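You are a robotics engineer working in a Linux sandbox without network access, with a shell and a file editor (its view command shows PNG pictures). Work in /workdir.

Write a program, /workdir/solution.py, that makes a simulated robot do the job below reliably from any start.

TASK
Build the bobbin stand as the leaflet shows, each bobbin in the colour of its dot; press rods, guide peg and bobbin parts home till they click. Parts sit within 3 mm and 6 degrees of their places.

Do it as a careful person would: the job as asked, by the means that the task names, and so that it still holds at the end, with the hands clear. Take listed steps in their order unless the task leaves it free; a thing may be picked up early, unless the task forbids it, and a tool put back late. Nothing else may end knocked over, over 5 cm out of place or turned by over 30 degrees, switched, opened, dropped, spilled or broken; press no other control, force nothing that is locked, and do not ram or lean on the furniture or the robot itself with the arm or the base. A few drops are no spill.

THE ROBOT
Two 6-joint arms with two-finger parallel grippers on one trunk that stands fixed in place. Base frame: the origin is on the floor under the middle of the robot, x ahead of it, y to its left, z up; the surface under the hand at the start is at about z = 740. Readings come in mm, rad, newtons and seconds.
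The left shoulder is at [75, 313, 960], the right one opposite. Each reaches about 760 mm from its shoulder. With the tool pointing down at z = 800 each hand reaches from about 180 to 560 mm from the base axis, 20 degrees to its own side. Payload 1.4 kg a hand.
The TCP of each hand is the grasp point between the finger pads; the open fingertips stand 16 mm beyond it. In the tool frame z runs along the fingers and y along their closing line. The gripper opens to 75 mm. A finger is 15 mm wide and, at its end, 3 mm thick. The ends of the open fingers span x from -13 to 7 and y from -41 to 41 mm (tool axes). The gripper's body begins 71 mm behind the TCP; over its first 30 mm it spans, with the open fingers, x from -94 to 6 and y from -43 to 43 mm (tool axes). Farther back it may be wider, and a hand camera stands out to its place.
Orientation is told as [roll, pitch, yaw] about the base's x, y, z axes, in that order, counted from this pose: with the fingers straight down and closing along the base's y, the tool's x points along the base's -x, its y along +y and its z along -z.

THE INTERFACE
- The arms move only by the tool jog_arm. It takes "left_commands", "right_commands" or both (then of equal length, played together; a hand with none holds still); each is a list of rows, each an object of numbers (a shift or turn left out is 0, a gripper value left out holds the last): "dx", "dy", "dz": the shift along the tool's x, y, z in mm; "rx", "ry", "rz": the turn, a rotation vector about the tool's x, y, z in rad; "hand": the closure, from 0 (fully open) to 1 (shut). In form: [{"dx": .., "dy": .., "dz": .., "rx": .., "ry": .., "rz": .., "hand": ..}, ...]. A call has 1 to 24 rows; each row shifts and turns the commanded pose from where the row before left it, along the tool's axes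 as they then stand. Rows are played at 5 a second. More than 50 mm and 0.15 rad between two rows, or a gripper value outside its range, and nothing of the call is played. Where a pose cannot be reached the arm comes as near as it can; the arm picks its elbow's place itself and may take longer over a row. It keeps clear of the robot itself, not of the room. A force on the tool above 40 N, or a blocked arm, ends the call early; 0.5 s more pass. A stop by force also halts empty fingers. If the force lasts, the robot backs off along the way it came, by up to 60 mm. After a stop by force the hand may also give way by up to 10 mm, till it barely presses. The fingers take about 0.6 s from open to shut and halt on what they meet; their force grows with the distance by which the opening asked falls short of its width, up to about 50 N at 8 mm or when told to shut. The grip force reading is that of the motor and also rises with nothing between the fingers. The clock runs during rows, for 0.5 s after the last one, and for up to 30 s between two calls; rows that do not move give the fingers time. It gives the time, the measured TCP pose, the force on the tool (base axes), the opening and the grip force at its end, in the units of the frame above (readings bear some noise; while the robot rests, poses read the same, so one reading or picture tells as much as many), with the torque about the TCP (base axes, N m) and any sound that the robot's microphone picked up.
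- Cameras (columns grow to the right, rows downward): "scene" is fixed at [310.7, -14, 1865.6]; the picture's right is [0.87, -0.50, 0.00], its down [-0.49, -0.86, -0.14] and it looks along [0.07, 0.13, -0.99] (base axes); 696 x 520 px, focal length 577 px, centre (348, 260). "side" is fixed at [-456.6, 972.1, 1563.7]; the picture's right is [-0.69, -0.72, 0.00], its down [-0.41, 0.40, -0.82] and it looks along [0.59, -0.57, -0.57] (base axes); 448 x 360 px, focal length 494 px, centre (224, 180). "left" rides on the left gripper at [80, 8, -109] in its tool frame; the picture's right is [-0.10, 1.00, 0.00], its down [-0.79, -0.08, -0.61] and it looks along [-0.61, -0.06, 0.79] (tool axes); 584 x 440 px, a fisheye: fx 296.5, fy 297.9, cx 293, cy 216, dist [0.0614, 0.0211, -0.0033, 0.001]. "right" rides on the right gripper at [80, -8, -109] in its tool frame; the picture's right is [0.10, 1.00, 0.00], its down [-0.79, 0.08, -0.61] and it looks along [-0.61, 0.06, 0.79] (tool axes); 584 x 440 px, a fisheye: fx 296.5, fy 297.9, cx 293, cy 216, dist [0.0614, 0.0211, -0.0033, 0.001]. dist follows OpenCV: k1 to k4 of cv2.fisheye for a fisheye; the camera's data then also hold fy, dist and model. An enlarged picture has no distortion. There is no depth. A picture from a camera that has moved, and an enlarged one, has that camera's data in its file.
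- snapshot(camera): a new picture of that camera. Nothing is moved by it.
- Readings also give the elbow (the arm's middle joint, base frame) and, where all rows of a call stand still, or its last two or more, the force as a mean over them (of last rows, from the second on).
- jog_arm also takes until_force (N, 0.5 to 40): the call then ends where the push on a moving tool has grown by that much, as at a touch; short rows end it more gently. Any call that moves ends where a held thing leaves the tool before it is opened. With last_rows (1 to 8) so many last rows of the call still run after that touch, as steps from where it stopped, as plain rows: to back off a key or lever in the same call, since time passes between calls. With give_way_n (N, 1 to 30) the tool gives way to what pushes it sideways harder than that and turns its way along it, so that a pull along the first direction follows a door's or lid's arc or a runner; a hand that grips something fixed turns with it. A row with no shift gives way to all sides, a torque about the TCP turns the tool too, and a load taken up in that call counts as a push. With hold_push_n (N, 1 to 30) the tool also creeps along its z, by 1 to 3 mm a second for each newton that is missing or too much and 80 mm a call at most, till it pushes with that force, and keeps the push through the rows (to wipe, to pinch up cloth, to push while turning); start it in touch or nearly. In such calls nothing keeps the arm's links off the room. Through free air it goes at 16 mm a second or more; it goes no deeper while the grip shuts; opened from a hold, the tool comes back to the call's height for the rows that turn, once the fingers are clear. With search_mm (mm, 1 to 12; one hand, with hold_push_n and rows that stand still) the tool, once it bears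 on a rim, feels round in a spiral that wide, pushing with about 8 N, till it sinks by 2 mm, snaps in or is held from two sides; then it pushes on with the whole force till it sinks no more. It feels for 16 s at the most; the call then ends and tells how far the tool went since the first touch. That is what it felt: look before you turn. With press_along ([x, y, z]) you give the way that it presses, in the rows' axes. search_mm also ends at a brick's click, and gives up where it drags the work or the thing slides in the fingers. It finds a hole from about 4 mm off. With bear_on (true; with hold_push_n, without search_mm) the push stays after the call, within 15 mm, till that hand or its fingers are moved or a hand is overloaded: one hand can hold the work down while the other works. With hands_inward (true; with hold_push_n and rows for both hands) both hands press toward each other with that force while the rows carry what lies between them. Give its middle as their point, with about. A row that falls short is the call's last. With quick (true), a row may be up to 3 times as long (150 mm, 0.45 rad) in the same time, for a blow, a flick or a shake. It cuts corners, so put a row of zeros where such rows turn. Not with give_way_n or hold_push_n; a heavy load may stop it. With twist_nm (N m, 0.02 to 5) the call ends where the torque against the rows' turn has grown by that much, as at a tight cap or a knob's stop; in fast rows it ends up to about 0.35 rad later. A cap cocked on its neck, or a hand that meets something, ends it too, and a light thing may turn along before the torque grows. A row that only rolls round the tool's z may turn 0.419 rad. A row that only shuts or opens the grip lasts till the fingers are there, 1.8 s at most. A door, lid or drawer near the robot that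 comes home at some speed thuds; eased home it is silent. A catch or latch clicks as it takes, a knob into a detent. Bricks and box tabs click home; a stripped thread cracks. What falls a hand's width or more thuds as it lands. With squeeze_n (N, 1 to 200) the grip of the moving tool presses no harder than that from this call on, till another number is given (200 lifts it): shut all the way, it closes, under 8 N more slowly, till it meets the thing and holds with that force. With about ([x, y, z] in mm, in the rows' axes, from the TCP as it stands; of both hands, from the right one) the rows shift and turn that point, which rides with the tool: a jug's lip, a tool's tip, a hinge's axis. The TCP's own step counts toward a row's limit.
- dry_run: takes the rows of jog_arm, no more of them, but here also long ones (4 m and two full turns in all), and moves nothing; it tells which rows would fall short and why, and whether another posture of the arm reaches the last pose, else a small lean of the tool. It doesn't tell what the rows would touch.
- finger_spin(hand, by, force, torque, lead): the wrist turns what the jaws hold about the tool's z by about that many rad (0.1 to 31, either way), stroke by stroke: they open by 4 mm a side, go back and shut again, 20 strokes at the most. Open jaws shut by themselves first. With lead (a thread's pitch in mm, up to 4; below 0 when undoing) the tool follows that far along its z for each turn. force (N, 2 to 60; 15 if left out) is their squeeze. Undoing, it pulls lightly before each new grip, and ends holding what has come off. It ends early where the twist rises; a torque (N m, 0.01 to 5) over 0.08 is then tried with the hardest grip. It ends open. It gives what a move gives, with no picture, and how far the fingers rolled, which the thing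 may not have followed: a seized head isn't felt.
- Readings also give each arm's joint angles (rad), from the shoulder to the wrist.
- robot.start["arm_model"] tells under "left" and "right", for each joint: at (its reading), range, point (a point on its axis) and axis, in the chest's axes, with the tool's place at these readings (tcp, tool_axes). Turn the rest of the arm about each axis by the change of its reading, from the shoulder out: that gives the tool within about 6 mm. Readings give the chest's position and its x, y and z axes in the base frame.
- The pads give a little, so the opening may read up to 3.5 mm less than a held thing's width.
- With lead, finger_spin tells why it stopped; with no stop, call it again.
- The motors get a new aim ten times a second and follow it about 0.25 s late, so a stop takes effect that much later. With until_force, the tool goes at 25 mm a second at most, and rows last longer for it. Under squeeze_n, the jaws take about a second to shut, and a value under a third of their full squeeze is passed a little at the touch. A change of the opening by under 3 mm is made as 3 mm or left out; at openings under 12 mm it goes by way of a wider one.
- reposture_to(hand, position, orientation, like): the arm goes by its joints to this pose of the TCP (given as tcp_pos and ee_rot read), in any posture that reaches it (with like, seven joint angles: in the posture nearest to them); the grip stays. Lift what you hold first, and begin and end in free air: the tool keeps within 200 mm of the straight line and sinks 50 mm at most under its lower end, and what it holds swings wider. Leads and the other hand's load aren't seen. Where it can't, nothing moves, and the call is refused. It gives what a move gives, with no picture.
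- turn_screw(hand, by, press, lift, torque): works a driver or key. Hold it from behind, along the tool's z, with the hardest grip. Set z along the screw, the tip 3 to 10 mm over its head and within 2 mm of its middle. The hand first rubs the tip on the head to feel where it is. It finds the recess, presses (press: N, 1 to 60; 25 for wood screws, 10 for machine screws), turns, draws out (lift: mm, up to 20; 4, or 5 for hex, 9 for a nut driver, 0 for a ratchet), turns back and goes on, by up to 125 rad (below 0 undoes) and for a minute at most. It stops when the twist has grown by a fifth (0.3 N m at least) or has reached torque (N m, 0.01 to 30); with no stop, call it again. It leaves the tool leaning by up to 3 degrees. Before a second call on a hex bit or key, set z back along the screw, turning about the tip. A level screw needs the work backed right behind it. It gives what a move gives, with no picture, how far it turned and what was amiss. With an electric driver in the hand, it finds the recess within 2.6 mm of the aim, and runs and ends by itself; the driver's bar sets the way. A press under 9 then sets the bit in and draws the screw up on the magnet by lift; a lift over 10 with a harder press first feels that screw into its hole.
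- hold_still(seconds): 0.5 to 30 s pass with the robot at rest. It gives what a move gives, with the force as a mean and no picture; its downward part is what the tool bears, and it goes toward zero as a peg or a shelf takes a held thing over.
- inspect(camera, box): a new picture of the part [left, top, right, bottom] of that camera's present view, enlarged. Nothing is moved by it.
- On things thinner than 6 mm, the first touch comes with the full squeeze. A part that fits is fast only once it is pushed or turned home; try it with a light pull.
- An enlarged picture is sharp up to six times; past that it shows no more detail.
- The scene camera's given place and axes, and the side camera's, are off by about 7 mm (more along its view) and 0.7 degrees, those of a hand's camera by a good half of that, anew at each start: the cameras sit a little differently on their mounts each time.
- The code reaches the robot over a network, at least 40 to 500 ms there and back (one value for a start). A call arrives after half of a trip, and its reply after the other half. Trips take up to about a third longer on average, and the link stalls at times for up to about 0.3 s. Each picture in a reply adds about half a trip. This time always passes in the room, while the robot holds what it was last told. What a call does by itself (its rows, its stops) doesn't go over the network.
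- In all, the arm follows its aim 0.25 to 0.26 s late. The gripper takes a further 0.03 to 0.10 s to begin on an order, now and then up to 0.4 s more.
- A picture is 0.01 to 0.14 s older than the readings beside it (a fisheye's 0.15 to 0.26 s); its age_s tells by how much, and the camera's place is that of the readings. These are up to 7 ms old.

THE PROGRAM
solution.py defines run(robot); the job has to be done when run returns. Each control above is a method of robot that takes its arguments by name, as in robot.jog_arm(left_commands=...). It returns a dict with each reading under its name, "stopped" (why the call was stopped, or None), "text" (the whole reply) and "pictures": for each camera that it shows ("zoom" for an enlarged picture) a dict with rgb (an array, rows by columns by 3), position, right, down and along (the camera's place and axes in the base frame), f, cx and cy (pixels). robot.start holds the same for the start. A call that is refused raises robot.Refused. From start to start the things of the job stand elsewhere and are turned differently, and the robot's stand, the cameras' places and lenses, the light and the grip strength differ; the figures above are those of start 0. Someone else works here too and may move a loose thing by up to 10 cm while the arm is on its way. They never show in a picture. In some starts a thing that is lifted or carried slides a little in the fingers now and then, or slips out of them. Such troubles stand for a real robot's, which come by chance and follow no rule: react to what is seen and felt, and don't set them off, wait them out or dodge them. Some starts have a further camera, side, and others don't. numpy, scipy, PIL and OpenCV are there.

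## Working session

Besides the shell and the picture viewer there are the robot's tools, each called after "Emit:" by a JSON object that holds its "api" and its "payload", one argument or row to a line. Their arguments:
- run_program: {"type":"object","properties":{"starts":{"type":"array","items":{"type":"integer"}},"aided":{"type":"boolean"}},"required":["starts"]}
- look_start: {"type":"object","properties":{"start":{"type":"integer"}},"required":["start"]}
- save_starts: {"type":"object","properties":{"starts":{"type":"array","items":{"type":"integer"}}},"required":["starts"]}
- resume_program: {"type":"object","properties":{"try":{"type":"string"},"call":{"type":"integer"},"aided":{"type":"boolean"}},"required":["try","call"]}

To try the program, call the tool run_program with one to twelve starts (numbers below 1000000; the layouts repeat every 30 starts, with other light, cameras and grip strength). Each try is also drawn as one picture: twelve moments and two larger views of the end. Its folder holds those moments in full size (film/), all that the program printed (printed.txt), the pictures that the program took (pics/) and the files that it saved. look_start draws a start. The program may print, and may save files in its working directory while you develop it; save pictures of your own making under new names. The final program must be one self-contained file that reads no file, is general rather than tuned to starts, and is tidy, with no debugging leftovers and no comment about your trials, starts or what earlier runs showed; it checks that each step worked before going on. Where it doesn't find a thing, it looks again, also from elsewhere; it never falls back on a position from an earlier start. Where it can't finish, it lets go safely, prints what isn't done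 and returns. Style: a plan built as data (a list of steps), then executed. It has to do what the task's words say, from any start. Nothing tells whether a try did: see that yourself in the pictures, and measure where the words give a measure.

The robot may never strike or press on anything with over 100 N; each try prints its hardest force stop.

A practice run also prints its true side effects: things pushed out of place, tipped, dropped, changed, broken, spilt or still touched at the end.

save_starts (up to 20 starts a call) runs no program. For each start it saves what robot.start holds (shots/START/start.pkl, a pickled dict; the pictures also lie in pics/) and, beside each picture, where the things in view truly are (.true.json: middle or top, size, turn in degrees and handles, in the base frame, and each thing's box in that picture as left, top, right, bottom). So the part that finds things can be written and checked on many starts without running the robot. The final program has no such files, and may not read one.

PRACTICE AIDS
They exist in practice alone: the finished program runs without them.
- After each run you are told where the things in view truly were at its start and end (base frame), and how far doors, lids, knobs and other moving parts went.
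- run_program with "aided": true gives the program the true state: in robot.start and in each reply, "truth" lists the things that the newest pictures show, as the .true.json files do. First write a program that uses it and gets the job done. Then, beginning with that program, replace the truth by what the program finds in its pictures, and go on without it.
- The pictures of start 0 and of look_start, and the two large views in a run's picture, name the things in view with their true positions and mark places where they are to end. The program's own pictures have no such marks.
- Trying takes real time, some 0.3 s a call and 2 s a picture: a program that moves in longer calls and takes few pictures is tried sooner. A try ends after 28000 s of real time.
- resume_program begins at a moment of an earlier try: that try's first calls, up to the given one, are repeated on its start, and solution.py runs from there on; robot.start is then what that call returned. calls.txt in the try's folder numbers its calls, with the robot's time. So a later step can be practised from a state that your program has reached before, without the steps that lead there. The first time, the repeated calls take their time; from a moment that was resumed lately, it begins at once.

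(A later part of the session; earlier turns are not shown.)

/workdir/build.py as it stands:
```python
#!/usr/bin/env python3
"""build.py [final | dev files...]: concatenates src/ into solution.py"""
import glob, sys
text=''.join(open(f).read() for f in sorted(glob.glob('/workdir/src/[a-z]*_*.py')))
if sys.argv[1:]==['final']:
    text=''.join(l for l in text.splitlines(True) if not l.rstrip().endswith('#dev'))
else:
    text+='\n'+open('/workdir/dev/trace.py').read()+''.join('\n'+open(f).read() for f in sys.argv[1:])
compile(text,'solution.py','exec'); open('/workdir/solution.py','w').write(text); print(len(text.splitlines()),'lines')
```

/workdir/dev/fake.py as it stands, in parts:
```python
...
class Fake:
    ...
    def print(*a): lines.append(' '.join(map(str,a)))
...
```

Emit:
{"api": "run_program", "payload": {
  "starts": [22,52,82]
}}

```text
start 22: the program ran to its end; ended at 1694 s after 1051 calls; force stops 0; side effects: none; picture: runs/056_start22/film.png
truly, at the start (base frame, mm): bobbin stand plank middle [420.0, -18.0, 755.0], turned 5.0 degrees; orange bobbin whorl middle [269.0, 467.0, 760.0], turned -71.0 degrees; teal bobbin whorl middle [463.0, 347.0, 760.0], turned 175.0 degrees; purple bobbin whorl middle [383.0, 434.0, 760.0], turned -91.0 degrees; beech top rail middle [419.0, -256.0, 756.0], turned -83.0 degrees; white guide peg middle [357.0, -232.0, 755.0], turned -112.0 degrees; steel bobbin rod middle [487.0, -174.0, 820.0], turned -83.0 degrees; orange bobbin core middle [354.0, -179.0, 763.0], turned 24.0 degrees; orange bobbin end middle [195.0, 310.0, 756.0], turned 39.0 degrees; steel bobbin rod middle [492.0, -223.0, 820.0], turned -83.0 degrees; teal bobbin core middle [260.0, -350.0, 763.0], turned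 93.0 degrees; teal bobbin end middle [514.0, 458.0, 761.0], turned 15.0 degrees; steel bobbin rod middle [498.0, -273.0, 820.0], turned -83.0 degrees; purple bobbin core middle [366.0, -339.0, 763.0], turned 54.0 degrees; purple bobbin end middle [355.0, 312.0, 761.0], turned 180.0 degrees; bobbin core tray middle [377.0, -267.0, 755.0], turned -83.0 degrees
truly, at the end (base frame, mm): bobbin stand plank middle [420.0, -18.0, 755.0], turned 5.0 degrees; orange bobbin whorl middle [331.0, -10.0, 784.0], turned -20.0 degrees; teal bobbin whorl middle [418.0, -3.0, 784.0], turned 145.0 degrees; purple bobbin whorl middle [505.0, 5.0, 784.0], turned -98.0 degrees; beech top rail middle [418.0, -3.0, 898.0], turned 5.0 degrees; white guide peg middle [467.0, -54.0, 787.0], turned 144.0 degrees; steel bobbin rod middle [506.0, 6.0, 826.0], turned -55.0 degrees; orange bobbin core middle [331.0, -10.0, 823.0], turned 84.0 degrees; orange bobbin end middle [331.0, -10.0, 863.0], turned 79.0 degrees; steel bobbin rod middle [418.0, -3.0, 826.0], turned -43.0 degrees; teal bobbin core middle [418.0, -3.0, 823.0], turned 145.0 degrees; teal bobbin end middle [418.0, -3.0, 863.0], turned -38.0 degrees; steel bobbin rod middle [330.0, -11.0, 826.0], turned -24.0 degrees; purple bobbin core middle [505.0, 5.0, 823.0], turned -63.0 degrees; purple bobbin end middle [505.0, 5.0, 863.0], turned 120.0 degrees; bobbin core tray middle [376.0, -267.0, 755.0], turned -83.0 degrees
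seated guide peg True 286
seated rod True 374
seated rod True 448
seated rod True 506
seated purple whorl False 576
seated teal whorl False 694
seated orange whorl False 784
seated purple core True 884
seated teal core True 973
Trying again: the rail is not where it was.
seated orange core True 1126
seated purple end True 1223
seated teal end True 1330
Trying again: the orange end lies otherwise than it seemed.
seated orange end True 1470
Trying again: a move was stopped: stopped in row 6 (left hand): the held thing left the tool; the commanded pose is now the measured one.
seated rail False 1681
The bobbin stand is built.

start 52: the program ran to its end; ended at 1678 s after 952 calls; force stops 0; side effects: none; picture: runs/056_start52/film.png
truly, at the start (base frame, mm): bobbin stand plank middle [420.0, -18.0, 755.0], turned 5.0 degrees; orange bobbin whorl middle [269.0, 467.0, 760.0], turned -71.0 degrees; teal bobbin whorl middle [463.0, 347.0, 760.0], turned 175.0 degrees; purple bobbin whorl middle [383.0, 434.0, 760.0], turned -91.0 degrees; beech top rail middle [419.0, -256.0, 756.0], turned -83.0 degrees; white guide peg middle [357.0, -232.0, 755.0], turned -112.0 degrees; steel bobbin rod middle [487.0, -174.0, 820.0], turned -83.0 degrees; orange bobbin core middle [354.0, -179.0, 763.0], turned 24.0 degrees; orange bobbin end middle [195.0, 310.0, 756.0], turned 39.0 degrees; steel bobbin rod middle [492.0, -223.0, 820.0], turned -83.0 degrees; teal bobbin core middle [260.0, -350.0, 763.0], turned 93.0 degrees; teal bobbin end middle [514.0, 458.0, 761.0], turned 15.0 degrees; steel bobbin rod middle [498.0, -273.0, 820.0], turned -83.0 degrees; purple bobbin core middle [366.0, -339.0, 763.0], turned 54.0 degrees; purple bobbin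 end middle [355.0, 312.0, 761.0], turned 180.0 degrees; bobbin core tray middle [377.0, -267.0, 755.0], turned -83.0 degrees
truly, at the end (base frame, mm): bobbin stand plank middle [420.0, -19.0, 755.0], turned 5.0 degrees; orange bobbin whorl middle [331.0, -11.0, 784.0], turned -23.0 degrees; teal bobbin whorl middle [418.0, -2.0, 784.0], turned 133.0 degrees; purple bobbin whorl middle [505.0, 6.0, 784.0], turned 168.0 degrees; beech top rail middle [418.0, -3.0, 898.0], turned 5.0 degrees; white guide peg middle [467.0, -55.0, 787.0], turned 108.0 degrees; steel bobbin rod middle [330.0, -11.0, 826.0], turned -35.0 degrees; orange bobbin core middle [331.0, -11.0, 823.0], turned 75.0 degrees; orange bobbin end middle [331.0, -11.0, 863.0], turned 70.0 degrees; steel bobbin rod middle [506.0, 5.0, 826.0], turned -55.0 degrees; teal bobbin core middle [418.0, -2.0, 823.0], turned 145.0 degrees; teal bobbin end middle [418.0, -2.0, 863.0], turned -40.0 degrees; steel bobbin rod middle [418.0, -3.0, 826.0], turned -45.0 degrees; purple bobbin core middle [505.0, 6.0, 823.0], turned -63.0 degrees; purple bobbin end middle [505.0, 6.0, 863.0], turned 120.0 degrees; bobbin core tray middle [376.0, -267.0, 755.0], turned -83.0 degrees
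seated guide peg True 310
seated rod True 406
seated rod True 492
seated rod True 576
seated purple whorl False 650
seated teal whorl False 744
seated orange whorl False 836
seated purple core True 951
seated teal core True 1075
seated orange core True 1193
seated purple end True 1300
seated teal end True 1430
Trying again: the orange end lies otherwise than it seemed.
seated orange end True 1588
seated rail False 1663
The bobbin stand is built.

start 82: the program ran to its end; ended at 1612 s after 1005 calls; force stops 0; side effects: none; picture: runs/056_start82/film.png
truly, at the start (base frame, mm): bobbin stand plank middle [420.0, -18.0, 755.0], turned 5.0 degrees; orange bobbin whorl middle [269.0, 467.0, 760.0], turned -71.0 degrees; teal bobbin whorl middle [463.0, 347.0, 760.0], turned 175.0 degrees; purple bobbin whorl middle [383.0, 434.0, 760.0], turned -91.0 degrees; beech top rail middle [419.0, -256.0, 756.0], turned -83.0 degrees; white guide peg middle [357.0, -232.0, 755.0], turned -112.0 degrees; steel bobbin rod middle [487.0, -174.0, 820.0], turned -83.0 degrees; orange bobbin core middle [354.0, -179.0, 763.0], turned 24.0 degrees; orange bobbin end middle [195.0, 310.0, 756.0], turned 39.0 degrees; steel bobbin rod middle [492.0, -223.0, 820.0], turned -83.0 degrees; teal bobbin core middle [260.0, -350.0, 763.0], turned 93.0 degrees; teal bobbin end middle [514.0, 458.0, 761.0], turned 15.0 degrees; steel bobbin rod middle [498.0, -273.0, 820.0], turned -83.0 degrees; purple bobbin core middle [366.0, -339.0, 763.0], turned 54.0 degrees; purple bobbin end middle [355.0, 312.0, 761.0], turned 180.0 degrees; bobbin core tray middle [377.0, -267.0, 755.0], turned -83.0 degrees
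truly, at the end (base frame, mm): bobbin stand plank middle [419.0, -19.0, 755.0], turned 5.0 degrees; orange bobbin whorl middle [330.0, -11.0, 784.0], turned -15.0 degrees; teal bobbin whorl middle [418.0, -3.0, 784.0], turned 131.0 degrees; purple bobbin whorl middle [505.0, 6.0, 784.0], turned 162.0 degrees; beech top rail middle [419.0, -2.0, 898.0], turned 6.0 degrees; white guide peg middle [467.0, -54.0, 787.0], turned 161.0 degrees; steel bobbin rod middle [506.0, 6.0, 826.0], turned -55.0 degrees; orange bobbin core middle [330.0, -11.0, 823.0], turned 82.0 degrees; orange bobbin end middle [330.0, -11.0, 863.0], turned 167.0 degrees; steel bobbin rod middle [418.0, -3.0, 826.0], turned -46.0 degrees; teal bobbin core middle [418.0, -3.0, 823.0], turned 142.0 degrees; teal bobbin end middle [418.0, -3.0, 863.0], turned -40.0 degrees; steel bobbin rod middle [330.0, -11.0, 826.0], turned -24.0 degrees; purple bobbin core middle [505.0, 6.0, 823.0], turned -68.0 degrees; purple bobbin end middle [505.0, 6.0, 863.0], turned 116.0 degrees; bobbin core tray middle [376.0, -267.0, 755.0], turned -83.0 degrees
Trying again: a move was stopped: stopped in row 6 (right hand): the held thing left the tool; the commanded pose is now the measured one.
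seated guide peg True 349
seated rod True 441
seated rod True 514
seated rod True 577
seated purple whorl False 652
seated teal whorl False 737
seated orange whorl False 825
seated purple core True 915
seated teal core True 1022
seated orange core True 1139
seated purple end True 1239
seated teal end True 1345
Trying again: the orange end lies otherwise than it seemed.
Trying again: a move was stopped: stopped in row 13 (left hand): the held thing left the tool; the commanded pose is now the measured one.
seated orange end True 1526
seated rail False 1599
The bobbin stand is built.
```

```bash
cd /workdir; cat tt.sh; for s in 22 52 82; do echo "--- $s"; f=$(ls runs/056_start$s/*.txt | grep -v -e calls -e printed | head -1); grep -n -e "=== orange end" -e "!!" -e "^grip" -e SHORT -e TROUBLE $f | awk '/orange end/{p=1} p' | cut -c1-170; done
```

```text
#!/bin/bash
# tt.sh run_startN nth-trouble lines-before [lines-after]
f=/workdir/runs/$1/trace.txt; n=$(grep -n TROUBLE $f | sed -n "$2p" | cut -d: -f1)
sed -n "$((n-$3)),$((n+${4:-0}))p" $f | grep -v -e 'spare$' -e 'taken$' -e neighbour -e '^plank' | sed 's/  */ /g; s/\[ /[/g; s/ \]/]/g' | awk '/^ pic/{printf " #%s",$2;next}{printf "\n%s",$0}' | cut -c1-130; echo
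--- 22
959:=== orange end left -0.76 -24 -35 seat 1334.1
964:TROUBLE the orange end lies otherwise than it seemed
968:=== orange end left -3.17 -20 -44 rest 1344.2
981:grip 21.4 [ 0.21 -0.34 -0.13]
990:=== orange end right -0.05 15 15 seat 1372.9
1001:grip 22.7 [ 0.1  -0.19  0.12]
1053:!! 1462.2 snap None
1074:grip 21.1 [ 0.43  0.07 -0.21]
1098:grip 21.2 [0.03 0.18 0.23]
1102:!! 1547.6 None stopped in row 6 (left hand): the held thing left the tool; the commanded pose is now the measured one
1103:TROUBLE a move was stopped: stopped in row 6 (left hand): the held thing left the tool; the commanded pose is now the measured one
1268:grip 21.2 [-0.44  0.15 -0.1 ]
--- 52
909:=== orange end left -0.57 -27 -35 seat 1434.7
914:TROUBLE the orange end lies otherwise than it seemed
918:=== orange end left -3.07 -21 -44 rest 1446.0
931:grip 22.7 [-0.2  -0.1  -0.13]
939:=== orange end left -0.06 15 15 seat 1479.9
952:grip 22.7 [-0.08 -0.06  0.06]
1008:!! 1578.1 snap None
1029:grip 21.3 [-0.2   0.81  0.62]
--- 82
986:=== orange end left -0.6 -27 -35 seat 1345.4
991:TROUBLE the orange end lies otherwise than it seemed
995:=== orange end left -2.97 -22 -44 rest 1356.6
1005:grip 23.2 [-0.1  -0.48  0.57]
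1009:!! 1377.2 thud stopped in row 13 (left hand): the held thing left the tool; the commanded pose is now the measured one
1010:TROUBLE a move was stopped: stopped in row 13 (left hand): the held thing left the tool; the commanded pose is now the measured one
1059:=== orange end left -0.05 15 15 seat 1420.1
1070:grip 21.9 [0.06 0.16 0.75]
1133:!! 1516.3 snap None
1157:grip 21.3 [ 0.77 -1.21  0.3 ]
```

View /workdir/runs/056_start82/film.png

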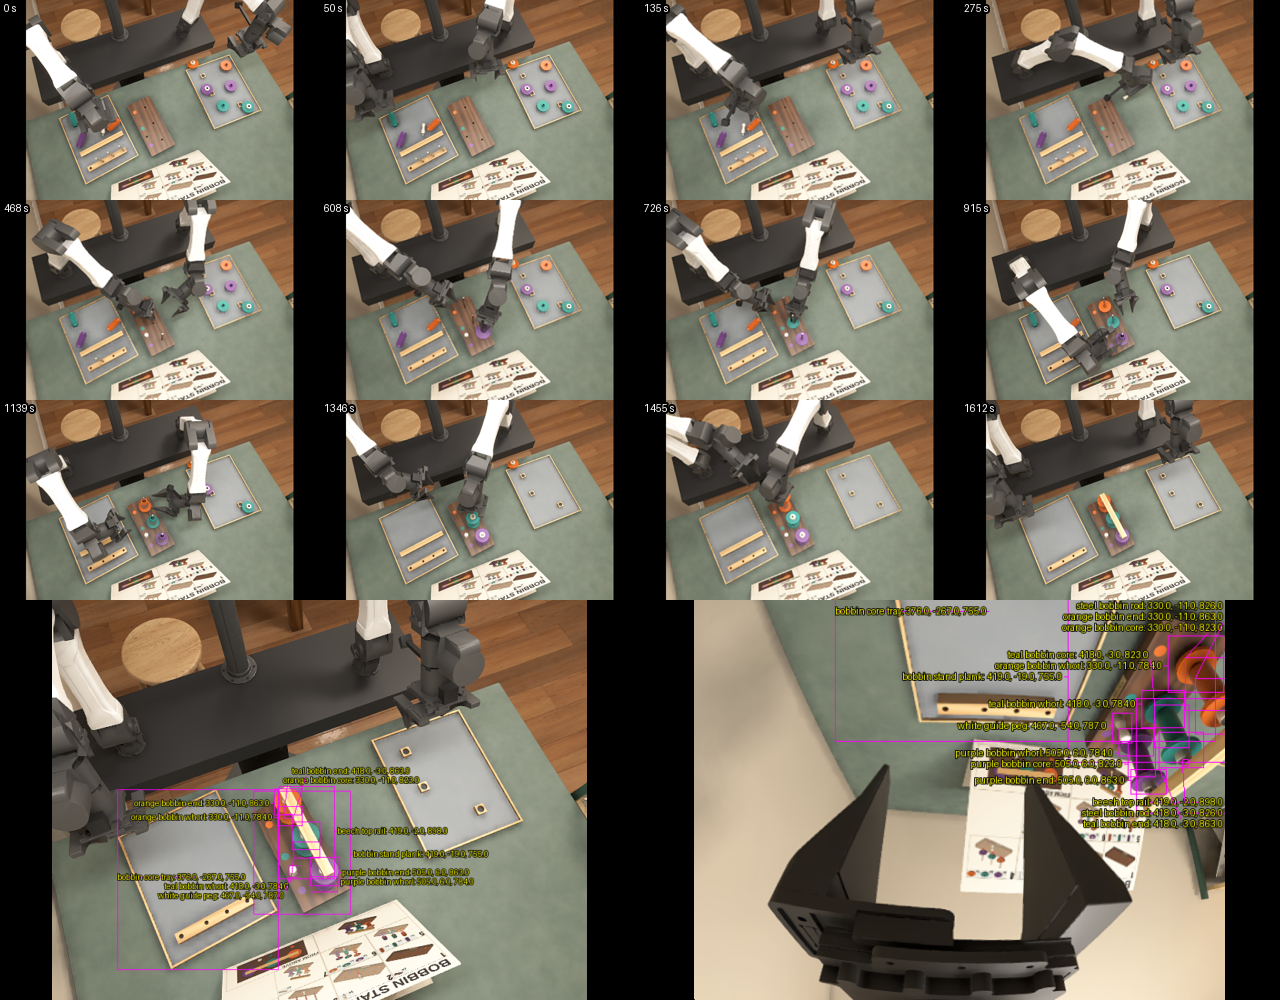

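```bash
cd /workdir && ./build.py final && awk 'length>120' solution.py; diff solution.py dev/final_054.py | grep -c '^[<>]'; grep -n -e "#dev" -e "trace(" -e "checkpoint" -e "open(\"" -e pickle solution.py; python -c "import solution; print('ok')"; cp solution.py dev/final_057.py; rm -rf dev/src_057; cp -r src dev/src_057
```

```text
2504 lines
26
ok
```

Emit:
{"api": "run_program", "payload": {
  "starts": [300,303,305,308,310,313,315,317,319,322,324,327]
}}

```text
start 300: the program ran to its end; ended at 1596 s after 1001 calls; force stops 0; side effects: none; picture: runs/057_start300/film.png
truly, at the start (base frame, mm): bobbin stand plank middle [374.0, 146.0, 755.0], turned -52.0 degrees; orange bobbin whorl middle [218.0, 581.0, 760.0], turned -97.0 degrees; teal bobbin whorl middle [452.0, 364.0, 760.0], turned 131.0 degrees; purple bobbin whorl middle [293.0, 523.0, 760.0], turned 179.0 degrees; beech top rail middle [327.0, -198.0, 756.0], turned -79.0 degrees; white guide peg middle [246.0, -190.0, 755.0], turned -118.0 degrees; steel bobbin rod middle [452.0, -105.0, 820.0], turned -93.0 degrees; orange bobbin core middle [209.0, -136.0, 763.0], turned -130.0 degrees; orange bobbin end middle [374.0, 482.0, 761.0], turned -168.0 degrees; steel bobbin rod middle [450.0, -155.0, 820.0], turned -93.0 degrees; teal bobbin core middle [395.0, -145.0, 763.0], turned -146.0 degrees; teal bobbin end middle [418.0, 582.0, 761.0], turned -177.0 degrees; steel bobbin rod middle [447.0, -205.0, 820.0], turned -93.0 degrees; purple bobbin core middle [235.0, -80.0, 763.0], turned -91.0 degrees; purple bobbin end middle [343.0, 375.0, 761.0], turned -180.0 degrees; bobbin core tray middle [328.0, -179.0, 755.0], turned -93.0 degrees
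truly, at the end (base frame, mm): bobbin stand plank middle [374.0, 145.0, 755.0], turned -52.0 degrees; orange bobbin whorl middle [332.0, 225.0, 784.0], turned 131.0 degrees; teal bobbin whorl middle [387.0, 156.0, 784.0], turned -97.0 degrees; purple bobbin whorl middle [441.0, 86.0, 784.0], turned -24.0 degrees; beech top rail middle [386.0, 156.0, 898.0], turned -52.0 degrees; white guide peg middle [369.0, 86.0, 787.0], turned -106.0 degrees; steel bobbin rod middle [386.0, 155.0, 826.0], turned -65.0 degrees; orange bobbin core middle [332.0, 225.0, 823.0], turned -50.0 degrees; orange bobbin end middle [332.0, 225.0, 863.0], turned 136.0 degrees; steel bobbin rod middle [332.0, 225.0, 826.0], turned -32.0 degrees; teal bobbin core middle [387.0, 156.0, 823.0], turned -74.0 degrees; teal bobbin end middle [387.0, 156.0, 863.0], turned -169.0 degrees; steel bobbin rod middle [441.0, 86.0, 826.0], turned -62.0 degrees; purple bobbin core middle [441.0, 86.0, 823.0], turned -159.0 degrees; purple bobbin end middle [441.0, 86.0, 863.0], turned -165.0 degrees; bobbin core tray middle [328.0, -179.0, 755.0], turned -93.0 degrees
Trying again: the orange whorl is not where it was.
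The bobbin stand is built.

start 303: the program ran to its end; ended at 1603 s after 1056 calls; force stops 0; side effects: none; picture: runs/057_start303/film.png
truly, at the start (base frame, mm): bobbin stand plank middle [463.0, -22.0, 755.0], turned 120.0 degrees; orange bobbin whorl middle [239.0, 359.0, 760.0], turned 159.0 degrees; teal bobbin whorl middle [449.0, 239.0, 760.0], turned -10.0 degrees; purple bobbin whorl middle [388.0, 432.0, 760.0], turned -159.0 degrees; beech top rail middle [417.0, -362.0, 756.0], turned -89.0 degrees; white guide peg middle [238.0, -467.0, 758.0], turned -27.0 degrees; steel bobbin rod middle [510.0, -280.0, 820.0], turned -89.0 degrees; orange bobbin core middle [462.0, -448.0, 763.0], turned -135.0 degrees; orange bobbin end middle [290.0, 262.0, 761.0], turned 80.0 degrees; steel bobbin rod middle [511.0, -330.0, 820.0], turned -89.0 degrees; teal bobbin core middle [303.0, -369.0, 763.0], turned 54.0 degrees; teal bobbin end middle [466.0, 358.0, 761.0], turned -14.0 degrees; steel bobbin rod middle [512.0, -380.0, 820.0], turned -89.0 degrees; purple bobbin core middle [324.0, -321.0, 763.0], turned -78.0 degrees; purple bobbin end middle [373.0, 272.0, 762.0], turned -99.0 degrees; bobbin core tray middle [392.0, -362.0, 755.0], turned -89.0 degrees
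truly, at the end (base frame, mm): bobbin stand plank middle [395.0, 30.0, 755.0], turned 124.0 degrees; orange bobbin whorl middle [430.0, -52.0, 784.0], turned 84.0 degrees; teal bobbin whorl middle [381.0, 22.0, 784.0], turned -102.0 degrees; purple bobbin whorl middle [333.0, 95.0, 784.0], turned 60.0 degrees; beech top rail middle [382.0, 22.0, 898.0], turned -57.0 degrees; white guide peg middle [404.0, 89.0, 787.0], turned 54.0 degrees; steel bobbin rod middle [431.0, -52.0, 826.0], turned -57.0 degrees; orange bobbin core middle [430.0, -52.0, 823.0], turned -140.0 degrees; orange bobbin end middle [430.0, -52.0, 863.0], turned 125.0 degrees; steel bobbin rod middle [333.0, 95.0, 826.0], turned -17.0 degrees; teal bobbin core middle [381.0, 22.0, 823.0], turned -148.0 degrees; teal bobbin end middle [381.0, 22.0, 863.0], turned -63.0 degrees; steel bobbin rod middle [382.0, 22.0, 826.0], turned -41.0 degrees; purple bobbin core middle [333.0, 95.0, 823.0], turned -160.0 degrees; purple bobbin end middle [333.0, 95.0, 863.0], turned -66.0 degrees; bobbin end tray middle [382.0, 332.0, 748.0], turned -99.0 degrees
Trying again: the stand is not where it was.
The bobbin stand is built.

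start 305: the program ran to its end; ended at 1535 s after 994 calls; force stops 0; side effects: none; picture: runs/057_start305/film.png
truly, at the start (base frame, mm): bobbin stand plank middle [457.0, 60.0, 755.0], turned 7.0 degrees; orange bobbin whorl middle [331.0, 514.0, 760.0], turned 82.0 degrees; teal bobbin whorl middle [544.0, 357.0, 760.0], turned -92.0 degrees; purple bobbin whorl middle [430.0, 508.0, 760.0], turned 83.0 degrees; beech top rail middle [443.0, -217.0, 756.0], turned -124.0 degrees; white guide peg middle [644.0, -178.0, 749.0], turned 177.0 degrees; steel bobbin rod middle [547.0, -131.0, 820.0], turned -90.0 degrees; orange bobbin core middle [329.0, -124.0, 763.0], turned -96.0 degrees; orange bobbin end middle [316.0, 310.0, 761.0], turned 94.0 degrees; steel bobbin rod middle [547.0, -181.0, 820.0], turned -90.0 degrees; teal bobbin core middle [272.0, -316.0, 781.0], turned 25.0 degrees; teal bobbin end middle [403.0, 421.0, 761.0], turned 145.0 degrees; steel bobbin rod middle [546.0, -231.0, 820.0], turned -90.0 degrees; purple bobbin core middle [295.0, -234.0, 763.0], turned -59.0 degrees; purple bobbin end middle [414.0, 305.0, 761.0], turned -47.0 degrees; bobbin core tray middle [427.0, -210.0, 755.0], turned -90.0 degrees
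truly, at the end (base frame, mm): bobbin stand plank middle [457.0, 60.0, 755.0], turned 8.0 degrees; orange bobbin whorl middle [367.0, 64.0, 784.0], turned -167.0 degrees; teal bobbin whorl middle [455.0, 75.0, 784.0], turned -180.0 degrees; purple bobbin whorl middle [542.0, 88.0, 784.0], turned 3.0 degrees; beech top rail middle [455.0, 76.0, 898.0], turned -173.0 degrees; white guide peg middle [506.0, 26.0, 787.0], turned 173.0 degrees; steel bobbin rod middle [367.0, 64.0, 826.0], turned -49.0 degrees; orange bobbin core middle [367.0, 64.0, 823.0], turned -119.0 degrees; orange bobbin end middle [367.0, 64.0, 863.0], turned 63.0 degrees; steel bobbin rod middle [455.0, 76.0, 826.0], turned -70.0 degrees; teal bobbin core middle [455.0, 75.0, 823.0], turned 46.0 degrees; teal bobbin end middle [454.0, 75.0, 863.0], turned 131.0 degrees; steel bobbin rod middle [542.0, 87.0, 826.0], turned -62.0 degrees; purple bobbin core middle [542.0, 88.0, 823.0], turned 115.0 degrees; purple bobbin end middle [542.0, 88.0, 863.0], turned -68.0 degrees; bobbin core tray middle [426.0, -210.0, 755.0], turned -90.0 degrees
Trying again: the orange core is not where it was.
The bobbin stand is built.

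start 308: the program ran to its end; ended at 1843 s after 1032 calls; force stops 0; side effects: none; picture: runs/057_start308/film.png
truly, at the start (base frame, mm): bobbin stand plank middle [403.0, 78.0, 755.0], turned -50.0 degrees; orange bobbin whorl middle [263.0, 465.0, 760.0], turned 131.0 degrees; teal bobbin whorl middle [521.0, 316.0, 760.0], turned -111.0 degrees; purple bobbin whorl middle [374.0, 432.0, 760.0], turned -83.0 degrees; beech top rail middle [435.0, -254.0, 756.0], turned -63.0 degrees; white guide peg middle [270.0, -367.0, 755.0], turned 17.0 degrees; steel bobbin rod middle [500.0, -170.0, 820.0], turned -84.0 degrees; orange bobbin core middle [258.0, -284.0, 763.0], turned -151.0 degrees; orange bobbin end middle [302.0, 335.0, 761.0], turned 15.0 degrees; steel bobbin rod middle [505.0, -220.0, 820.0], turned -84.0 degrees; teal bobbin core middle [333.0, -272.0, 763.0], turned -44.0 degrees; teal bobbin end middle [355.0, 528.0, 756.0], turned 160.0 degrees; steel bobbin rod middle [510.0, -270.0, 820.0], turned -84.0 degrees; purple bobbin core middle [234.0, -220.0, 781.0], turned 112.0 degrees; purple bobbin end middle [419.0, 335.0, 761.0], turned 122.0 degrees; bobbin end tray middle [380.0, 387.0, 748.0], turned -83.0 degrees
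truly, at the end (base frame, mm): bobbin stand plank middle [400.0, 75.0, 755.0], turned -50.0 degrees; orange bobbin whorl middle [356.0, 152.0, 784.0], turned -35.0 degrees; teal bobbin whorl middle [412.0, 85.0, 784.0], turned -163.0 degrees; purple bobbin whorl middle [469.0, 17.0, 784.0], turned -160.0 degrees; beech top rail middle [412.0, 84.0, 898.0], turned -50.0 degrees; white guide peg middle [398.0, 15.0, 787.0], turned -150.0 degrees; steel bobbin rod middle [469.0, 17.0, 826.0], turned -60.0 degrees; orange bobbin core middle [356.0, 152.0, 823.0], turned -79.0 degrees; orange bobbin end middle [356.0, 152.0, 864.0], turned 6.0 degrees; steel bobbin rod middle [412.0, 85.0, 826.0], turned -39.0 degrees; teal bobbin core middle [412.0, 85.0, 823.0], turned -148.0 degrees; teal bobbin end middle [412.0, 85.0, 863.0], turned 33.0 degrees; steel bobbin rod middle [356.0, 153.0, 826.0], turned -41.0 degrees; purple bobbin core middle [469.0, 17.0, 823.0], turned 162.0 degrees; purple bobbin end middle [469.0, 17.0, 863.0], turned 74.0 degrees; bobbin end tray middle [380.0, 387.0, 748.0], turned -83.0 degrees
Trying again: the teal core is not where it was.
Trying again: the orange core is not where it was.
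The bobbin stand is built.

start 310: the program ran to its end; ended at 1419 s after 943 calls; force stops 0; side effects: none; picture: runs/057_start310/film.png
truly, at the start (base frame, mm): bobbin stand plank middle [392.0, 65.0, 755.0], turned -22.0 degrees; orange bobbin whorl middle [272.0, 415.0, 760.0], turned -55.0 degrees; teal bobbin whorl middle [491.0, 297.0, 760.0], turned 101.0 degrees; purple bobbin whorl middle [414.0, 405.0, 760.0], turned -22.0 degrees; beech top rail middle [418.0, -263.0, 756.0], turned -93.0 degrees; white guide peg middle [565.0, -438.0, 749.0], turned 90.0 degrees; steel bobbin rod middle [518.0, -189.0, 820.0], turned -93.0 degrees; orange bobbin core middle [295.0, -260.0, 763.0], turned -33.0 degrees; orange bobbin end middle [247.0, 273.0, 761.0], turned 77.0 degrees; steel bobbin rod middle [515.0, -238.0, 820.0], turned -93.0 degrees; teal bobbin core middle [236.0, -347.0, 781.0], turned -45.0 degrees; teal bobbin end middle [544.0, 413.0, 761.0], turned 98.0 degrees; steel bobbin rod middle [512.0, -288.0, 820.0], turned -93.0 degrees; purple bobbin core middle [341.0, -171.0, 763.0], turned -90.0 degrees; purple bobbin end middle [398.0, 290.0, 762.0], turned -90.0 degrees; bobbin core tray middle [393.0, -262.0, 755.0], turned -93.0 degrees
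truly, at the end (base frame, mm): bobbin stand plank middle [391.0, 64.0, 755.0], turned -22.0 degrees; orange bobbin whorl middle [316.0, 112.0, 784.0], turned -7.0 degrees; teal bobbin whorl middle [397.0, 79.0, 784.0], turned 82.0 degrees; purple bobbin whorl middle [479.0, 46.0, 784.0], turned -129.0 degrees; beech top rail middle [397.0, 78.0, 898.0], turned -22.0 degrees; white guide peg middle [417.0, 10.0, 787.0], turned 50.0 degrees; steel bobbin rod middle [315.0, 112.0, 826.0], turned -41.0 degrees; orange bobbin core middle [316.0, 112.0, 823.0], turned -80.0 degrees; orange bobbin end middle [316.0, 112.0, 863.0], turned 6.0 degrees; steel bobbin rod middle [479.0, 46.0, 826.0], turned -51.0 degrees; teal bobbin core middle [397.0, 79.0, 823.0], turned -44.0 degrees; teal bobbin end middle [397.0, 79.0, 863.0], turned 40.0 degrees; steel bobbin rod middle [397.0, 79.0, 826.0], turned -52.0 degrees; purple bobbin core middle [479.0, 46.0, 823.0], turned -37.0 degrees; purple bobbin end middle [479.0, 46.0, 863.0], turned -122.0 degrees; bobbin end tray middle [397.0, 350.0, 748.0], turned -90.0 degrees
Trying again: there is no room to press the rail.
Trying again: there is no room to press the rail.
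The bobbin stand is built.

start 313: the program ran to its end; ended at 1789 s after 1059 calls; force stops 0; side effects: none; picture: runs/057_start313/film.png
truly, at the start (base frame, mm): bobbin stand plank middle [446.0, 77.0, 755.0], turned -178.0 degrees; orange bobbin whorl middle [319.0, 470.0, 760.0], turned -66.0 degrees; teal bobbin whorl middle [521.0, 342.0, 760.0], turned 38.0 degrees; purple bobbin whorl middle [421.0, 512.0, 760.0], turned 158.0 degrees; beech top rail middle [463.0, -243.0, 756.0], turned 124.0 degrees; white guide peg middle [586.0, -233.0, 760.0], turned -128.0 degrees; steel bobbin rod middle [538.0, -134.0, 820.0], turned -85.0 degrees; orange bobbin core middle [309.0, -186.0, 762.0], turned 50.0 degrees; orange bobbin end middle [302.0, 352.0, 761.0], turned -78.0 degrees; steel bobbin rod middle [543.0, -184.0, 820.0], turned -85.0 degrees; teal bobbin core middle [314.0, -142.0, 762.0], turned -142.0 degrees; teal bobbin end middle [611.0, 443.0, 761.0], turned -59.0 degrees; steel bobbin rod middle [547.0, -233.0, 820.0], turned -85.0 degrees; purple bobbin core middle [372.0, -128.0, 763.0], turned -92.0 degrees; purple bobbin end middle [428.0, 378.0, 761.0], turned 26.0 degrees; bobbin core tray middle [426.0, -224.0, 755.0], turned -85.0 degrees
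truly, at the end (base frame, mm): bobbin stand plank middle [445.0, 77.0, 755.0], turned -177.0 degrees; orange bobbin whorl middle [534.0, 66.0, 784.0], turned -106.0 degrees; teal bobbin whorl middle [446.0, 61.0, 784.0], turned 7.0 degrees; purple bobbin whorl middle [358.0, 57.0, 784.0], turned 45.0 degrees; beech top rail middle [446.0, 62.0, 898.0], turned -177.0 degrees; white guide peg middle [400.0, 115.0, 787.0], turned 126.0 degrees; steel bobbin rod middle [534.0, 65.0, 826.0], turned -85.0 degrees; orange bobbin core middle [534.0, 66.0, 823.0], turned 174.0 degrees; orange bobbin end middle [534.0, 66.0, 863.0], turned 177.0 degrees; steel bobbin rod middle [358.0, 57.0, 826.0], turned -48.0 degrees; teal bobbin core middle [446.0, 61.0, 823.0], turned 141.0 degrees; teal bobbin end middle [446.0, 61.0, 863.0], turned -45.0 degrees; steel bobbin rod middle [446.0, 61.0, 826.0], turned -87.0 degrees; purple bobbin core middle [358.0, 57.0, 823.0], turned -114.0 degrees; purple bobbin end middle [358.0, 57.0, 863.0], turned -30.0 degrees; bobbin core tray middle [425.0, -224.0, 755.0], turned -85.0 degrees
Trying again: something is in the way of the right hand.
Trying again: the teal core is not where it was.
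The bobbin stand is built.

start 315: the program ran to its end; ended at 1649 s after 1038 calls; force stops 0; side effects: none; picture: runs/057_start315/film.png
truly, at the start (base frame, mm): bobbin stand plank middle [481.0, 59.0, 755.0], turned -38.0 degrees; orange bobbin whorl middle [349.0, 433.0, 760.0], turned -117.0 degrees; teal bobbin whorl middle [626.0, 375.0, 760.0], turned 150.0 degrees; purple bobbin whorl middle [472.0, 385.0, 760.0], turned -86.0 degrees; beech top rail middle [514.0, -310.0, 756.0], turned -84.0 degrees; white guide peg middle [573.0, -340.0, 755.0], turned 47.0 degrees; steel bobbin rod middle [600.0, -221.0, 820.0], turned -84.0 degrees; orange bobbin core middle [363.0, -236.0, 763.0], turned 5.0 degrees; orange bobbin end middle [344.0, 327.0, 761.0], turned -180.0 degrees; steel bobbin rod middle [605.0, -271.0, 820.0], turned -84.0 degrees; teal bobbin core middle [557.0, -251.0, 763.0], turned 153.0 degrees; teal bobbin end middle [582.0, 487.0, 761.0], turned -6.0 degrees; steel bobbin rod middle [610.0, -321.0, 820.0], turned -84.0 degrees; purple bobbin core middle [381.0, -413.0, 762.0], turned -7.0 degrees; purple bobbin end middle [480.0, 291.0, 761.0], turned -107.0 degrees; bobbin end tray middle [482.0, 375.0, 748.0], turned -89.0 degrees
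truly, at the end (base frame, mm): bobbin stand plank middle [481.0, 59.0, 755.0], turned -38.0 degrees; orange bobbin whorl middle [421.0, 126.0, 784.0], turned 126.0 degrees; teal bobbin whorl middle [490.0, 72.0, 784.0], turned 168.0 degrees; purple bobbin whorl middle [560.0, 18.0, 784.0], turned -125.0 degrees; beech top rail middle [491.0, 71.0, 898.0], turned 142.0 degrees; white guide peg middle [491.0, 0.0, 787.0], turned 13.0 degrees; steel bobbin rod middle [560.0, 17.0, 826.0], turned -59.0 degrees; orange bobbin core middle [421.0, 126.0, 823.0], turned -7.0 degrees; orange bobbin end middle [421.0, 126.0, 863.0], turned 170.0 degrees; steel bobbin rod middle [491.0, 72.0, 826.0], turned -38.0 degrees; teal bobbin core middle [490.0, 72.0, 823.0], turned -147.0 degrees; teal bobbin end middle [490.0, 72.0, 863.0], turned -53.0 degrees; steel bobbin rod middle [422.0, 126.0, 826.0], turned -28.0 degrees; purple bobbin core middle [560.0, 18.0, 823.0], turned 110.0 degrees; purple bobbin end middle [560.0, 18.0, 863.0], turned -156.0 degrees; bobbin end tray middle [482.0, 375.0, 748.0], turned -89.0 degrees
Trying again: a move was stopped: stopped in row 6 (right hand): the held thing left the tool; the commanded pose is now the measured one.
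The bobbin stand is built.

start 317: the program ran to its end; ended at 1471 s after 904 calls; force stops 0; side effects: none; picture: runs/057_start317/film.png
truly, at the start (base frame, mm): bobbin stand plank middle [488.0, -75.0, 755.0], turned 50.0 degrees; orange bobbin whorl middle [338.0, 347.0, 760.0], turned 133.0 degrees; teal bobbin whorl middle [544.0, 226.0, 760.0], turned -85.0 degrees; purple bobbin whorl middle [451.0, 358.0, 760.0], turned -37.0 degrees; beech top rail middle [467.0, -403.0, 756.0], turned -87.0 degrees; white guide peg middle [359.0, -323.0, 755.0], turned -130.0 degrees; steel bobbin rod middle [557.0, -317.0, 820.0], turned -87.0 degrees; orange bobbin core middle [517.0, -405.0, 762.0], turned 49.0 degrees; orange bobbin end middle [298.0, 219.0, 761.0], turned -175.0 degrees; steel bobbin rod middle [560.0, -367.0, 820.0], turned -87.0 degrees; teal bobbin core middle [386.0, -506.0, 763.0], turned 82.0 degrees; teal bobbin end middle [612.0, 370.0, 756.0], turned 36.0 degrees; steel bobbin rod middle [563.0, -417.0, 820.0], turned -87.0 degrees; purple bobbin core middle [292.0, -330.0, 763.0], turned 12.0 degrees; purple bobbin end middle [453.0, 177.0, 761.0], turned -92.0 degrees; bobbin core tray middle [442.0, -404.0, 755.0], turned -87.0 degrees
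truly, at the end (base frame, mm): bobbin stand plank middle [488.0, -75.0, 755.0], turned 50.0 degrees; orange bobbin whorl middle [419.0, -132.0, 784.0], turned 128.0 degrees; teal bobbin whorl middle [476.0, -64.0, 784.0], turned -128.0 degrees; purple bobbin whorl middle [532.0, 4.0, 784.0], turned -123.0 degrees; beech top rail middle [476.0, -64.0, 898.0], turned 50.0 degrees; white guide peg middle [547.0, -66.0, 787.0], turned 124.0 degrees; steel bobbin rod middle [532.0, 3.0, 826.0], turned -50.0 degrees; orange bobbin core middle [419.0, -132.0, 823.0], turned 130.0 degrees; orange bobbin end middle [419.0, -132.0, 863.0], turned 135.0 degrees; steel bobbin rod middle [420.0, -132.0, 826.0], turned -60.0 degrees; teal bobbin core middle [476.0, -64.0, 823.0], turned 169.0 degrees; teal bobbin end middle [476.0, -64.0, 863.0], turned -16.0 degrees; steel bobbin rod middle [476.0, -64.0, 826.0], turned -60.0 degrees; purple bobbin core middle [532.0, 4.0, 823.0], turned 176.0 degrees; purple bobbin end middle [532.0, 4.0, 863.0], turned -99.0 degrees; bobbin end tray middle [434.0, 277.0, 748.0], turned -85.0 degrees
The bobbin stand is built.

start 319: the program ran to its end; ended at 1461 s after 980 calls; force stops 1, the hardest at 40 N; side effects: none; picture: runs/057_start319/film.png
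truly, at the start (base frame, mm): bobbin stand plank middle [530.0, 104.0, 755.0], turned -73.0 degrees; orange bobbin whorl middle [323.0, 495.0, 760.0], turned 99.0 degrees; teal bobbin whorl middle [585.0, 361.0, 760.0], turned 36.0 degrees; purple bobbin whorl middle [469.0, 517.0, 760.0], turned -133.0 degrees; beech top rail middle [525.0, -245.0, 756.0], turned -106.0 degrees; white guide peg middle [368.0, -276.0, 755.0], turned 76.0 degrees; steel bobbin rod middle [639.0, -193.0, 820.0], turned -106.0 degrees; orange bobbin core middle [379.0, -149.0, 763.0], turned -14.0 degrees; orange bobbin end middle [341.0, 346.0, 761.0], turned 154.0 degrees; steel bobbin rod middle [625.0, -241.0, 820.0], turned -106.0 degrees; teal bobbin core middle [445.0, -285.0, 763.0], turned -28.0 degrees; teal bobbin end middle [579.0, 513.0, 761.0], turned -20.0 degrees; steel bobbin rod middle [611.0, -290.0, 820.0], turned -106.0 degrees; purple bobbin core middle [482.0, -133.0, 763.0], turned 41.0 degrees; purple bobbin end middle [464.0, 377.0, 762.0], turned -92.0 degrees; bobbin end tray middle [466.0, 437.0, 748.0], turned -92.0 degrees
truly, at the end (base frame, mm): bobbin stand plank middle [530.0, 104.0, 755.0], turned -73.0 degrees; orange bobbin whorl middle [520.0, 193.0, 784.0], turned -4.0 degrees; teal bobbin whorl middle [545.0, 109.0, 784.0], turned -8.0 degrees; purple bobbin whorl middle [572.0, 25.0, 784.0], turned 157.0 degrees; beech top rail middle [546.0, 109.0, 898.0], turned -73.0 degrees; white guide peg middle [505.0, 50.0, 787.0], turned -172.0 degrees; steel bobbin rod middle [545.0, 109.0, 826.0], turned -64.0 degrees; orange bobbin core middle [520.0, 193.0, 823.0], turned -137.0 degrees; orange bobbin end middle [520.0, 193.0, 863.0],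 turned 128.0 degrees; steel bobbin rod middle [519.0, 193.0, 826.0], turned -63.0 degrees; teal bobbin core middle [545.0, 109.0, 823.0], turned -117.0 degrees; teal bobbin end middle [545.0, 109.0, 863.0], turned -32.0 degrees; steel bobbin rod middle [571.0, 25.0, 826.0], turned -70.0 degrees; purple bobbin core middle [572.0, 25.0, 823.0], turned -65.0 degrees; purple bobbin end middle [572.0, 25.0, 863.0], turned -158.0 degrees; bobbin end tray middle [466.0, 436.0, 748.0], turned -92.0 degrees
Trying again: a move was stopped: stopped in row 4 (left hand): the force on the tool passed its limit at 40 N (the readings are from after the stop); the commanded pose is now the measured one.
Trying again: a move was stopped: stopped in row 5 (left hand): the held thing left the tool; the commanded pose is now the measured one.
The bobbin stand is built.

start 322: the program ran to its end; ended at 1504 s after 982 calls; force stops 0; side effects: none; picture: runs/057_start322/film.png
truly, at the start (base frame, mm): bobbin stand plank middle [420.0, -18.0, 755.0], turned 5.0 degrees; orange bobbin whorl middle [269.0, 467.0, 760.0], turned -71.0 degrees; teal bobbin whorl middle [463.0, 347.0, 760.0], turned 175.0 degrees; purple bobbin whorl middle [383.0, 434.0, 760.0], turned -91.0 degrees; beech top rail middle [419.0, -256.0, 756.0], turned -83.0 degrees; white guide peg middle [357.0, -232.0, 755.0], turned -112.0 degrees; steel bobbin rod middle [487.0, -174.0, 820.0], turned -83.0 degrees; orange bobbin core middle [354.0, -179.0, 763.0], turned 24.0 degrees; orange bobbin end middle [195.0, 310.0, 756.0], turned 39.0 degrees; steel bobbin rod middle [492.0, -223.0, 820.0], turned -83.0 degrees; teal bobbin core middle [260.0, -350.0, 763.0], turned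 93.0 degrees; teal bobbin end middle [514.0, 458.0, 761.0], turned 15.0 degrees; steel bobbin rod middle [498.0, -273.0, 820.0], turned -83.0 degrees; purple bobbin core middle [366.0, -339.0, 763.0], turned 54.0 degrees; purple bobbin end middle [355.0, 312.0, 761.0], turned 180.0 degrees; bobbin core tray middle [377.0, -267.0, 755.0], turned -83.0 degrees
truly, at the end (base frame, mm): bobbin stand plank middle [419.0, -19.0, 755.0], turned 5.0 degrees; orange bobbin whorl middle [330.0, -11.0, 784.0], turned -18.0 degrees; teal bobbin whorl middle [418.0, -3.0, 784.0], turned 136.0 degrees; purple bobbin whorl middle [505.0, 5.0, 784.0], turned -108.0 degrees; beech top rail middle [418.0, -3.0, 898.0], turned -175.0 degrees; white guide peg middle [466.0, -55.0, 787.0], turned 123.0 degrees; steel bobbin rod middle [330.0, -11.0, 826.0], turned -35.0 degrees; orange bobbin core middle [330.0, -11.0, 823.0], turned 72.0 degrees; orange bobbin end middle [330.0, -11.0, 863.0], turned 67.0 degrees; steel bobbin rod middle [417.0, -3.0, 826.0], turned -45.0 degrees; teal bobbin core middle [418.0, -3.0, 823.0], turned 145.0 degrees; teal bobbin end middle [418.0, -3.0, 863.0], turned -40.0 degrees; steel bobbin rod middle [505.0, 5.0, 826.0], turned -54.0 degrees; purple bobbin core middle [505.0, 5.0, 823.0], turned -73.0 degrees; purple bobbin end middle [505.0, 5.0, 863.0], turned -159.0 degrees; bobbin core tray middle [376.0, -267.0, 755.0], turned -83.0 degrees
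Trying again: the purple core is not where it was.
Trying again: the orange end lies otherwise than it seemed.
The bobbin stand is built.

start 324: the program ran to its end; ended at 1629 s after 953 calls; force stops 0; side effects: none; picture: runs/057_start324/film.png
truly, at the start (base frame, mm): bobbin stand plank middle [445.0, 134.0, 755.0], turned 52.0 degrees; orange bobbin whorl middle [312.0, 583.0, 760.0], turned -142.0 degrees; teal bobbin whorl middle [561.0, 374.0, 760.0], turned 14.0 degrees; purple bobbin whorl middle [457.0, 569.0, 760.0], turned -163.0 degrees; beech top rail middle [444.0, -167.0, 756.0], turned -87.0 degrees; white guide peg middle [373.0, -70.0, 755.0], turned 67.0 degrees; steel bobbin rod middle [535.0, -82.0, 820.0], turned -87.0 degrees; orange bobbin core middle [485.0, -141.0, 763.0], turned 164.0 degrees; orange bobbin end middle [274.0, 368.0, 761.0], turned -90.0 degrees; steel bobbin rod middle [538.0, -132.0, 820.0], turned -87.0 degrees; teal bobbin core middle [318.0, -60.0, 781.0], turned -98.0 degrees; teal bobbin end middle [563.0, 548.0, 761.0], turned 170.0 degrees; steel bobbin rod middle [540.0, -182.0, 820.0], turned -87.0 degrees; purple bobbin core middle [375.0, -125.0, 763.0], turned 127.0 degrees; purple bobbin end middle [451.0, 389.0, 761.0], turned 180.0 degrees; bobbin core tray middle [419.0, -168.0, 755.0], turned -87.0 degrees
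truly, at the end (base frame, mm): bobbin stand plank middle [443.0, 134.0, 755.0], turned 53.0 degrees; orange bobbin whorl middle [377.0, 73.0, 784.0], turned 73.0 degrees; teal bobbin whorl middle [430.0, 144.0, 784.0], turned -16.0 degrees; purple bobbin whorl middle [483.0, 214.0, 784.0], turned 151.0 degrees; beech top rail middle [430.0, 144.0, 898.0], turned -127.0 degrees; white guide peg middle [501.0, 146.0, 787.0], turned -118.0 degrees; steel bobbin rod middle [483.0, 214.0, 826.0], turned -78.0 degrees; orange bobbin core middle [377.0, 73.0, 823.0], turned 179.0 degrees; orange bobbin end middle [377.0, 73.0, 863.0], turned 173.0 degrees; steel bobbin rod middle [377.0, 74.0, 826.0], turned -57.0 degrees; teal bobbin core middle [430.0, 144.0, 823.0], turned -61.0 degrees; teal bobbin end middle [430.0, 144.0, 863.0], turned 124.0 degrees; steel bobbin rod middle [430.0, 144.0, 826.0], turned -47.0 degrees; purple bobbin core middle [483.0, 214.0, 823.0], turned 109.0 degrees; purple bobbin end middle [483.0, 214.0, 863.0], turned -166.0 degrees; bobbin core tray middle [419.0, -167.0, 755.0], turned -87.0 degrees
Trying again: a move was stopped: stopped in row 6 (right hand): the held thing left the tool; the commanded pose is now the measured one.
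The bobbin stand is built.

start 327: the program ran to its end; ended at 1565 s after 1001 calls; force stops 0; side effects: none; picture: runs/057_start327/film.png
truly, at the start (base frame, mm): bobbin stand plank middle [483.0, 106.0, 755.0], turned 110.0 degrees; orange bobbin whorl middle [361.0, 509.0, 760.0], turned -87.0 degrees; teal bobbin whorl middle [590.0, 415.0, 760.0], turned -153.0 degrees; purple bobbin whorl middle [450.0, 538.0, 760.0], turned -121.0 degrees; beech top rail middle [501.0, -213.0, 756.0], turned -82.0 degrees; white guide peg middle [353.0, -111.0, 761.0], turned -34.0 degrees; steel bobbin rod middle [584.0, -121.0, 820.0], turned -82.0 degrees; orange bobbin core middle [373.0, -236.0, 762.0], turned -135.0 degrees; orange bobbin end middle [339.0, 406.0, 761.0], turned -145.0 degrees; steel bobbin rod middle [591.0, -170.0, 820.0], turned -82.0 degrees; teal bobbin core middle [462.0, -288.0, 763.0], turned 82.0 degrees; teal bobbin end middle [568.0, 516.0, 761.0], turned 160.0 degrees; steel bobbin rod middle [598.0, -220.0, 820.0], turned -82.0 degrees; purple bobbin core middle [351.0, -182.0, 763.0], turned -37.0 degrees; purple bobbin end middle [474.0, 398.0, 761.0], turned 131.0 degrees; bobbin end tray middle [473.0, 437.0, 748.0], turned -86.0 degrees
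truly, at the end (base frame, mm): bobbin stand plank middle [483.0, 106.0, 755.0], turned 110.0 degrees; orange bobbin whorl middle [499.0, 18.0, 784.0], turned -172.0 degrees; teal bobbin whorl middle [468.0, 100.0, 784.0], turned 150.0 degrees; purple bobbin whorl middle [438.0, 183.0, 784.0], turned -168.0 degrees; beech top rail middle [468.0, 99.0, 898.0], turned -70.0 degrees; white guide peg middle [505.0, 161.0, 787.0], turned 124.0 degrees; steel bobbin rod middle [468.0, 100.0, 826.0], turned -50.0 degrees; orange bobbin core middle [499.0, 18.0, 823.0], turned -150.0 degrees; orange bobbin end middle [499.0, 18.0, 863.0], turned -155.0 degrees; steel bobbin rod middle [498.0, 18.0, 826.0], turned -61.0 degrees; teal bobbin core middle [468.0, 100.0, 823.0], turned 106.0 degrees; teal bobbin end middle [468.0, 100.0, 863.0], turned 110.0 degrees; steel bobbin rod middle [438.0, 183.0, 826.0], turned -59.0 degrees; purple bobbin core middle [438.0, 183.0, 823.0], turned 99.0 degrees; purple bobbin end middle [438.0, 183.0, 863.0], turned 100.0 degrees; bobbin core tray middle [476.0, -217.0, 755.0], turned -82.0 degrees
The bobbin stand is built.
```

```bash
cd /workdir && ls runs/057_start319 | head; head -5 runs/057_start319/calls.txt; grep -v -E "^[0-9]+ [0-9.]+ s (jog_arm|snapshot|inspect)$" runs/057_start319/calls.txt | head; ls runs/057_start319/film | head -20; ls runs/057_start303/pics | grep scene.png | sort -n | head -20 | tr '\n' ' '
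```

```text
calls.txt
film
film.png
pics
printed.txt
solution.py
1 0.2 s snapshot
2 3.0 s jog_arm
3 3.2 s snapshot
4 5.7 s jog_arm
5 5.9 s snapshot
00_0s.png
01_56s.png
02_104s.png
03_213s.png
04_370s.png
05_552s.png
06_654s.png
07_837s.png
08_1028s.png
09_1276s.png
10_1351s.png
11_1461s.png
000_scene.png 001_scene.png 003_scene.png 005_scene.png 006_scene.png 007_scene.png 038_scene.png 059_scene.png 091_scene.png 115_scene.png 138_scene.png 163_scene.png 165_scene.png 166_scene.png 202_scene.png 256_scene.png 304_scene.png 344_scene.png 404_scene.png 460_scene.png 
```

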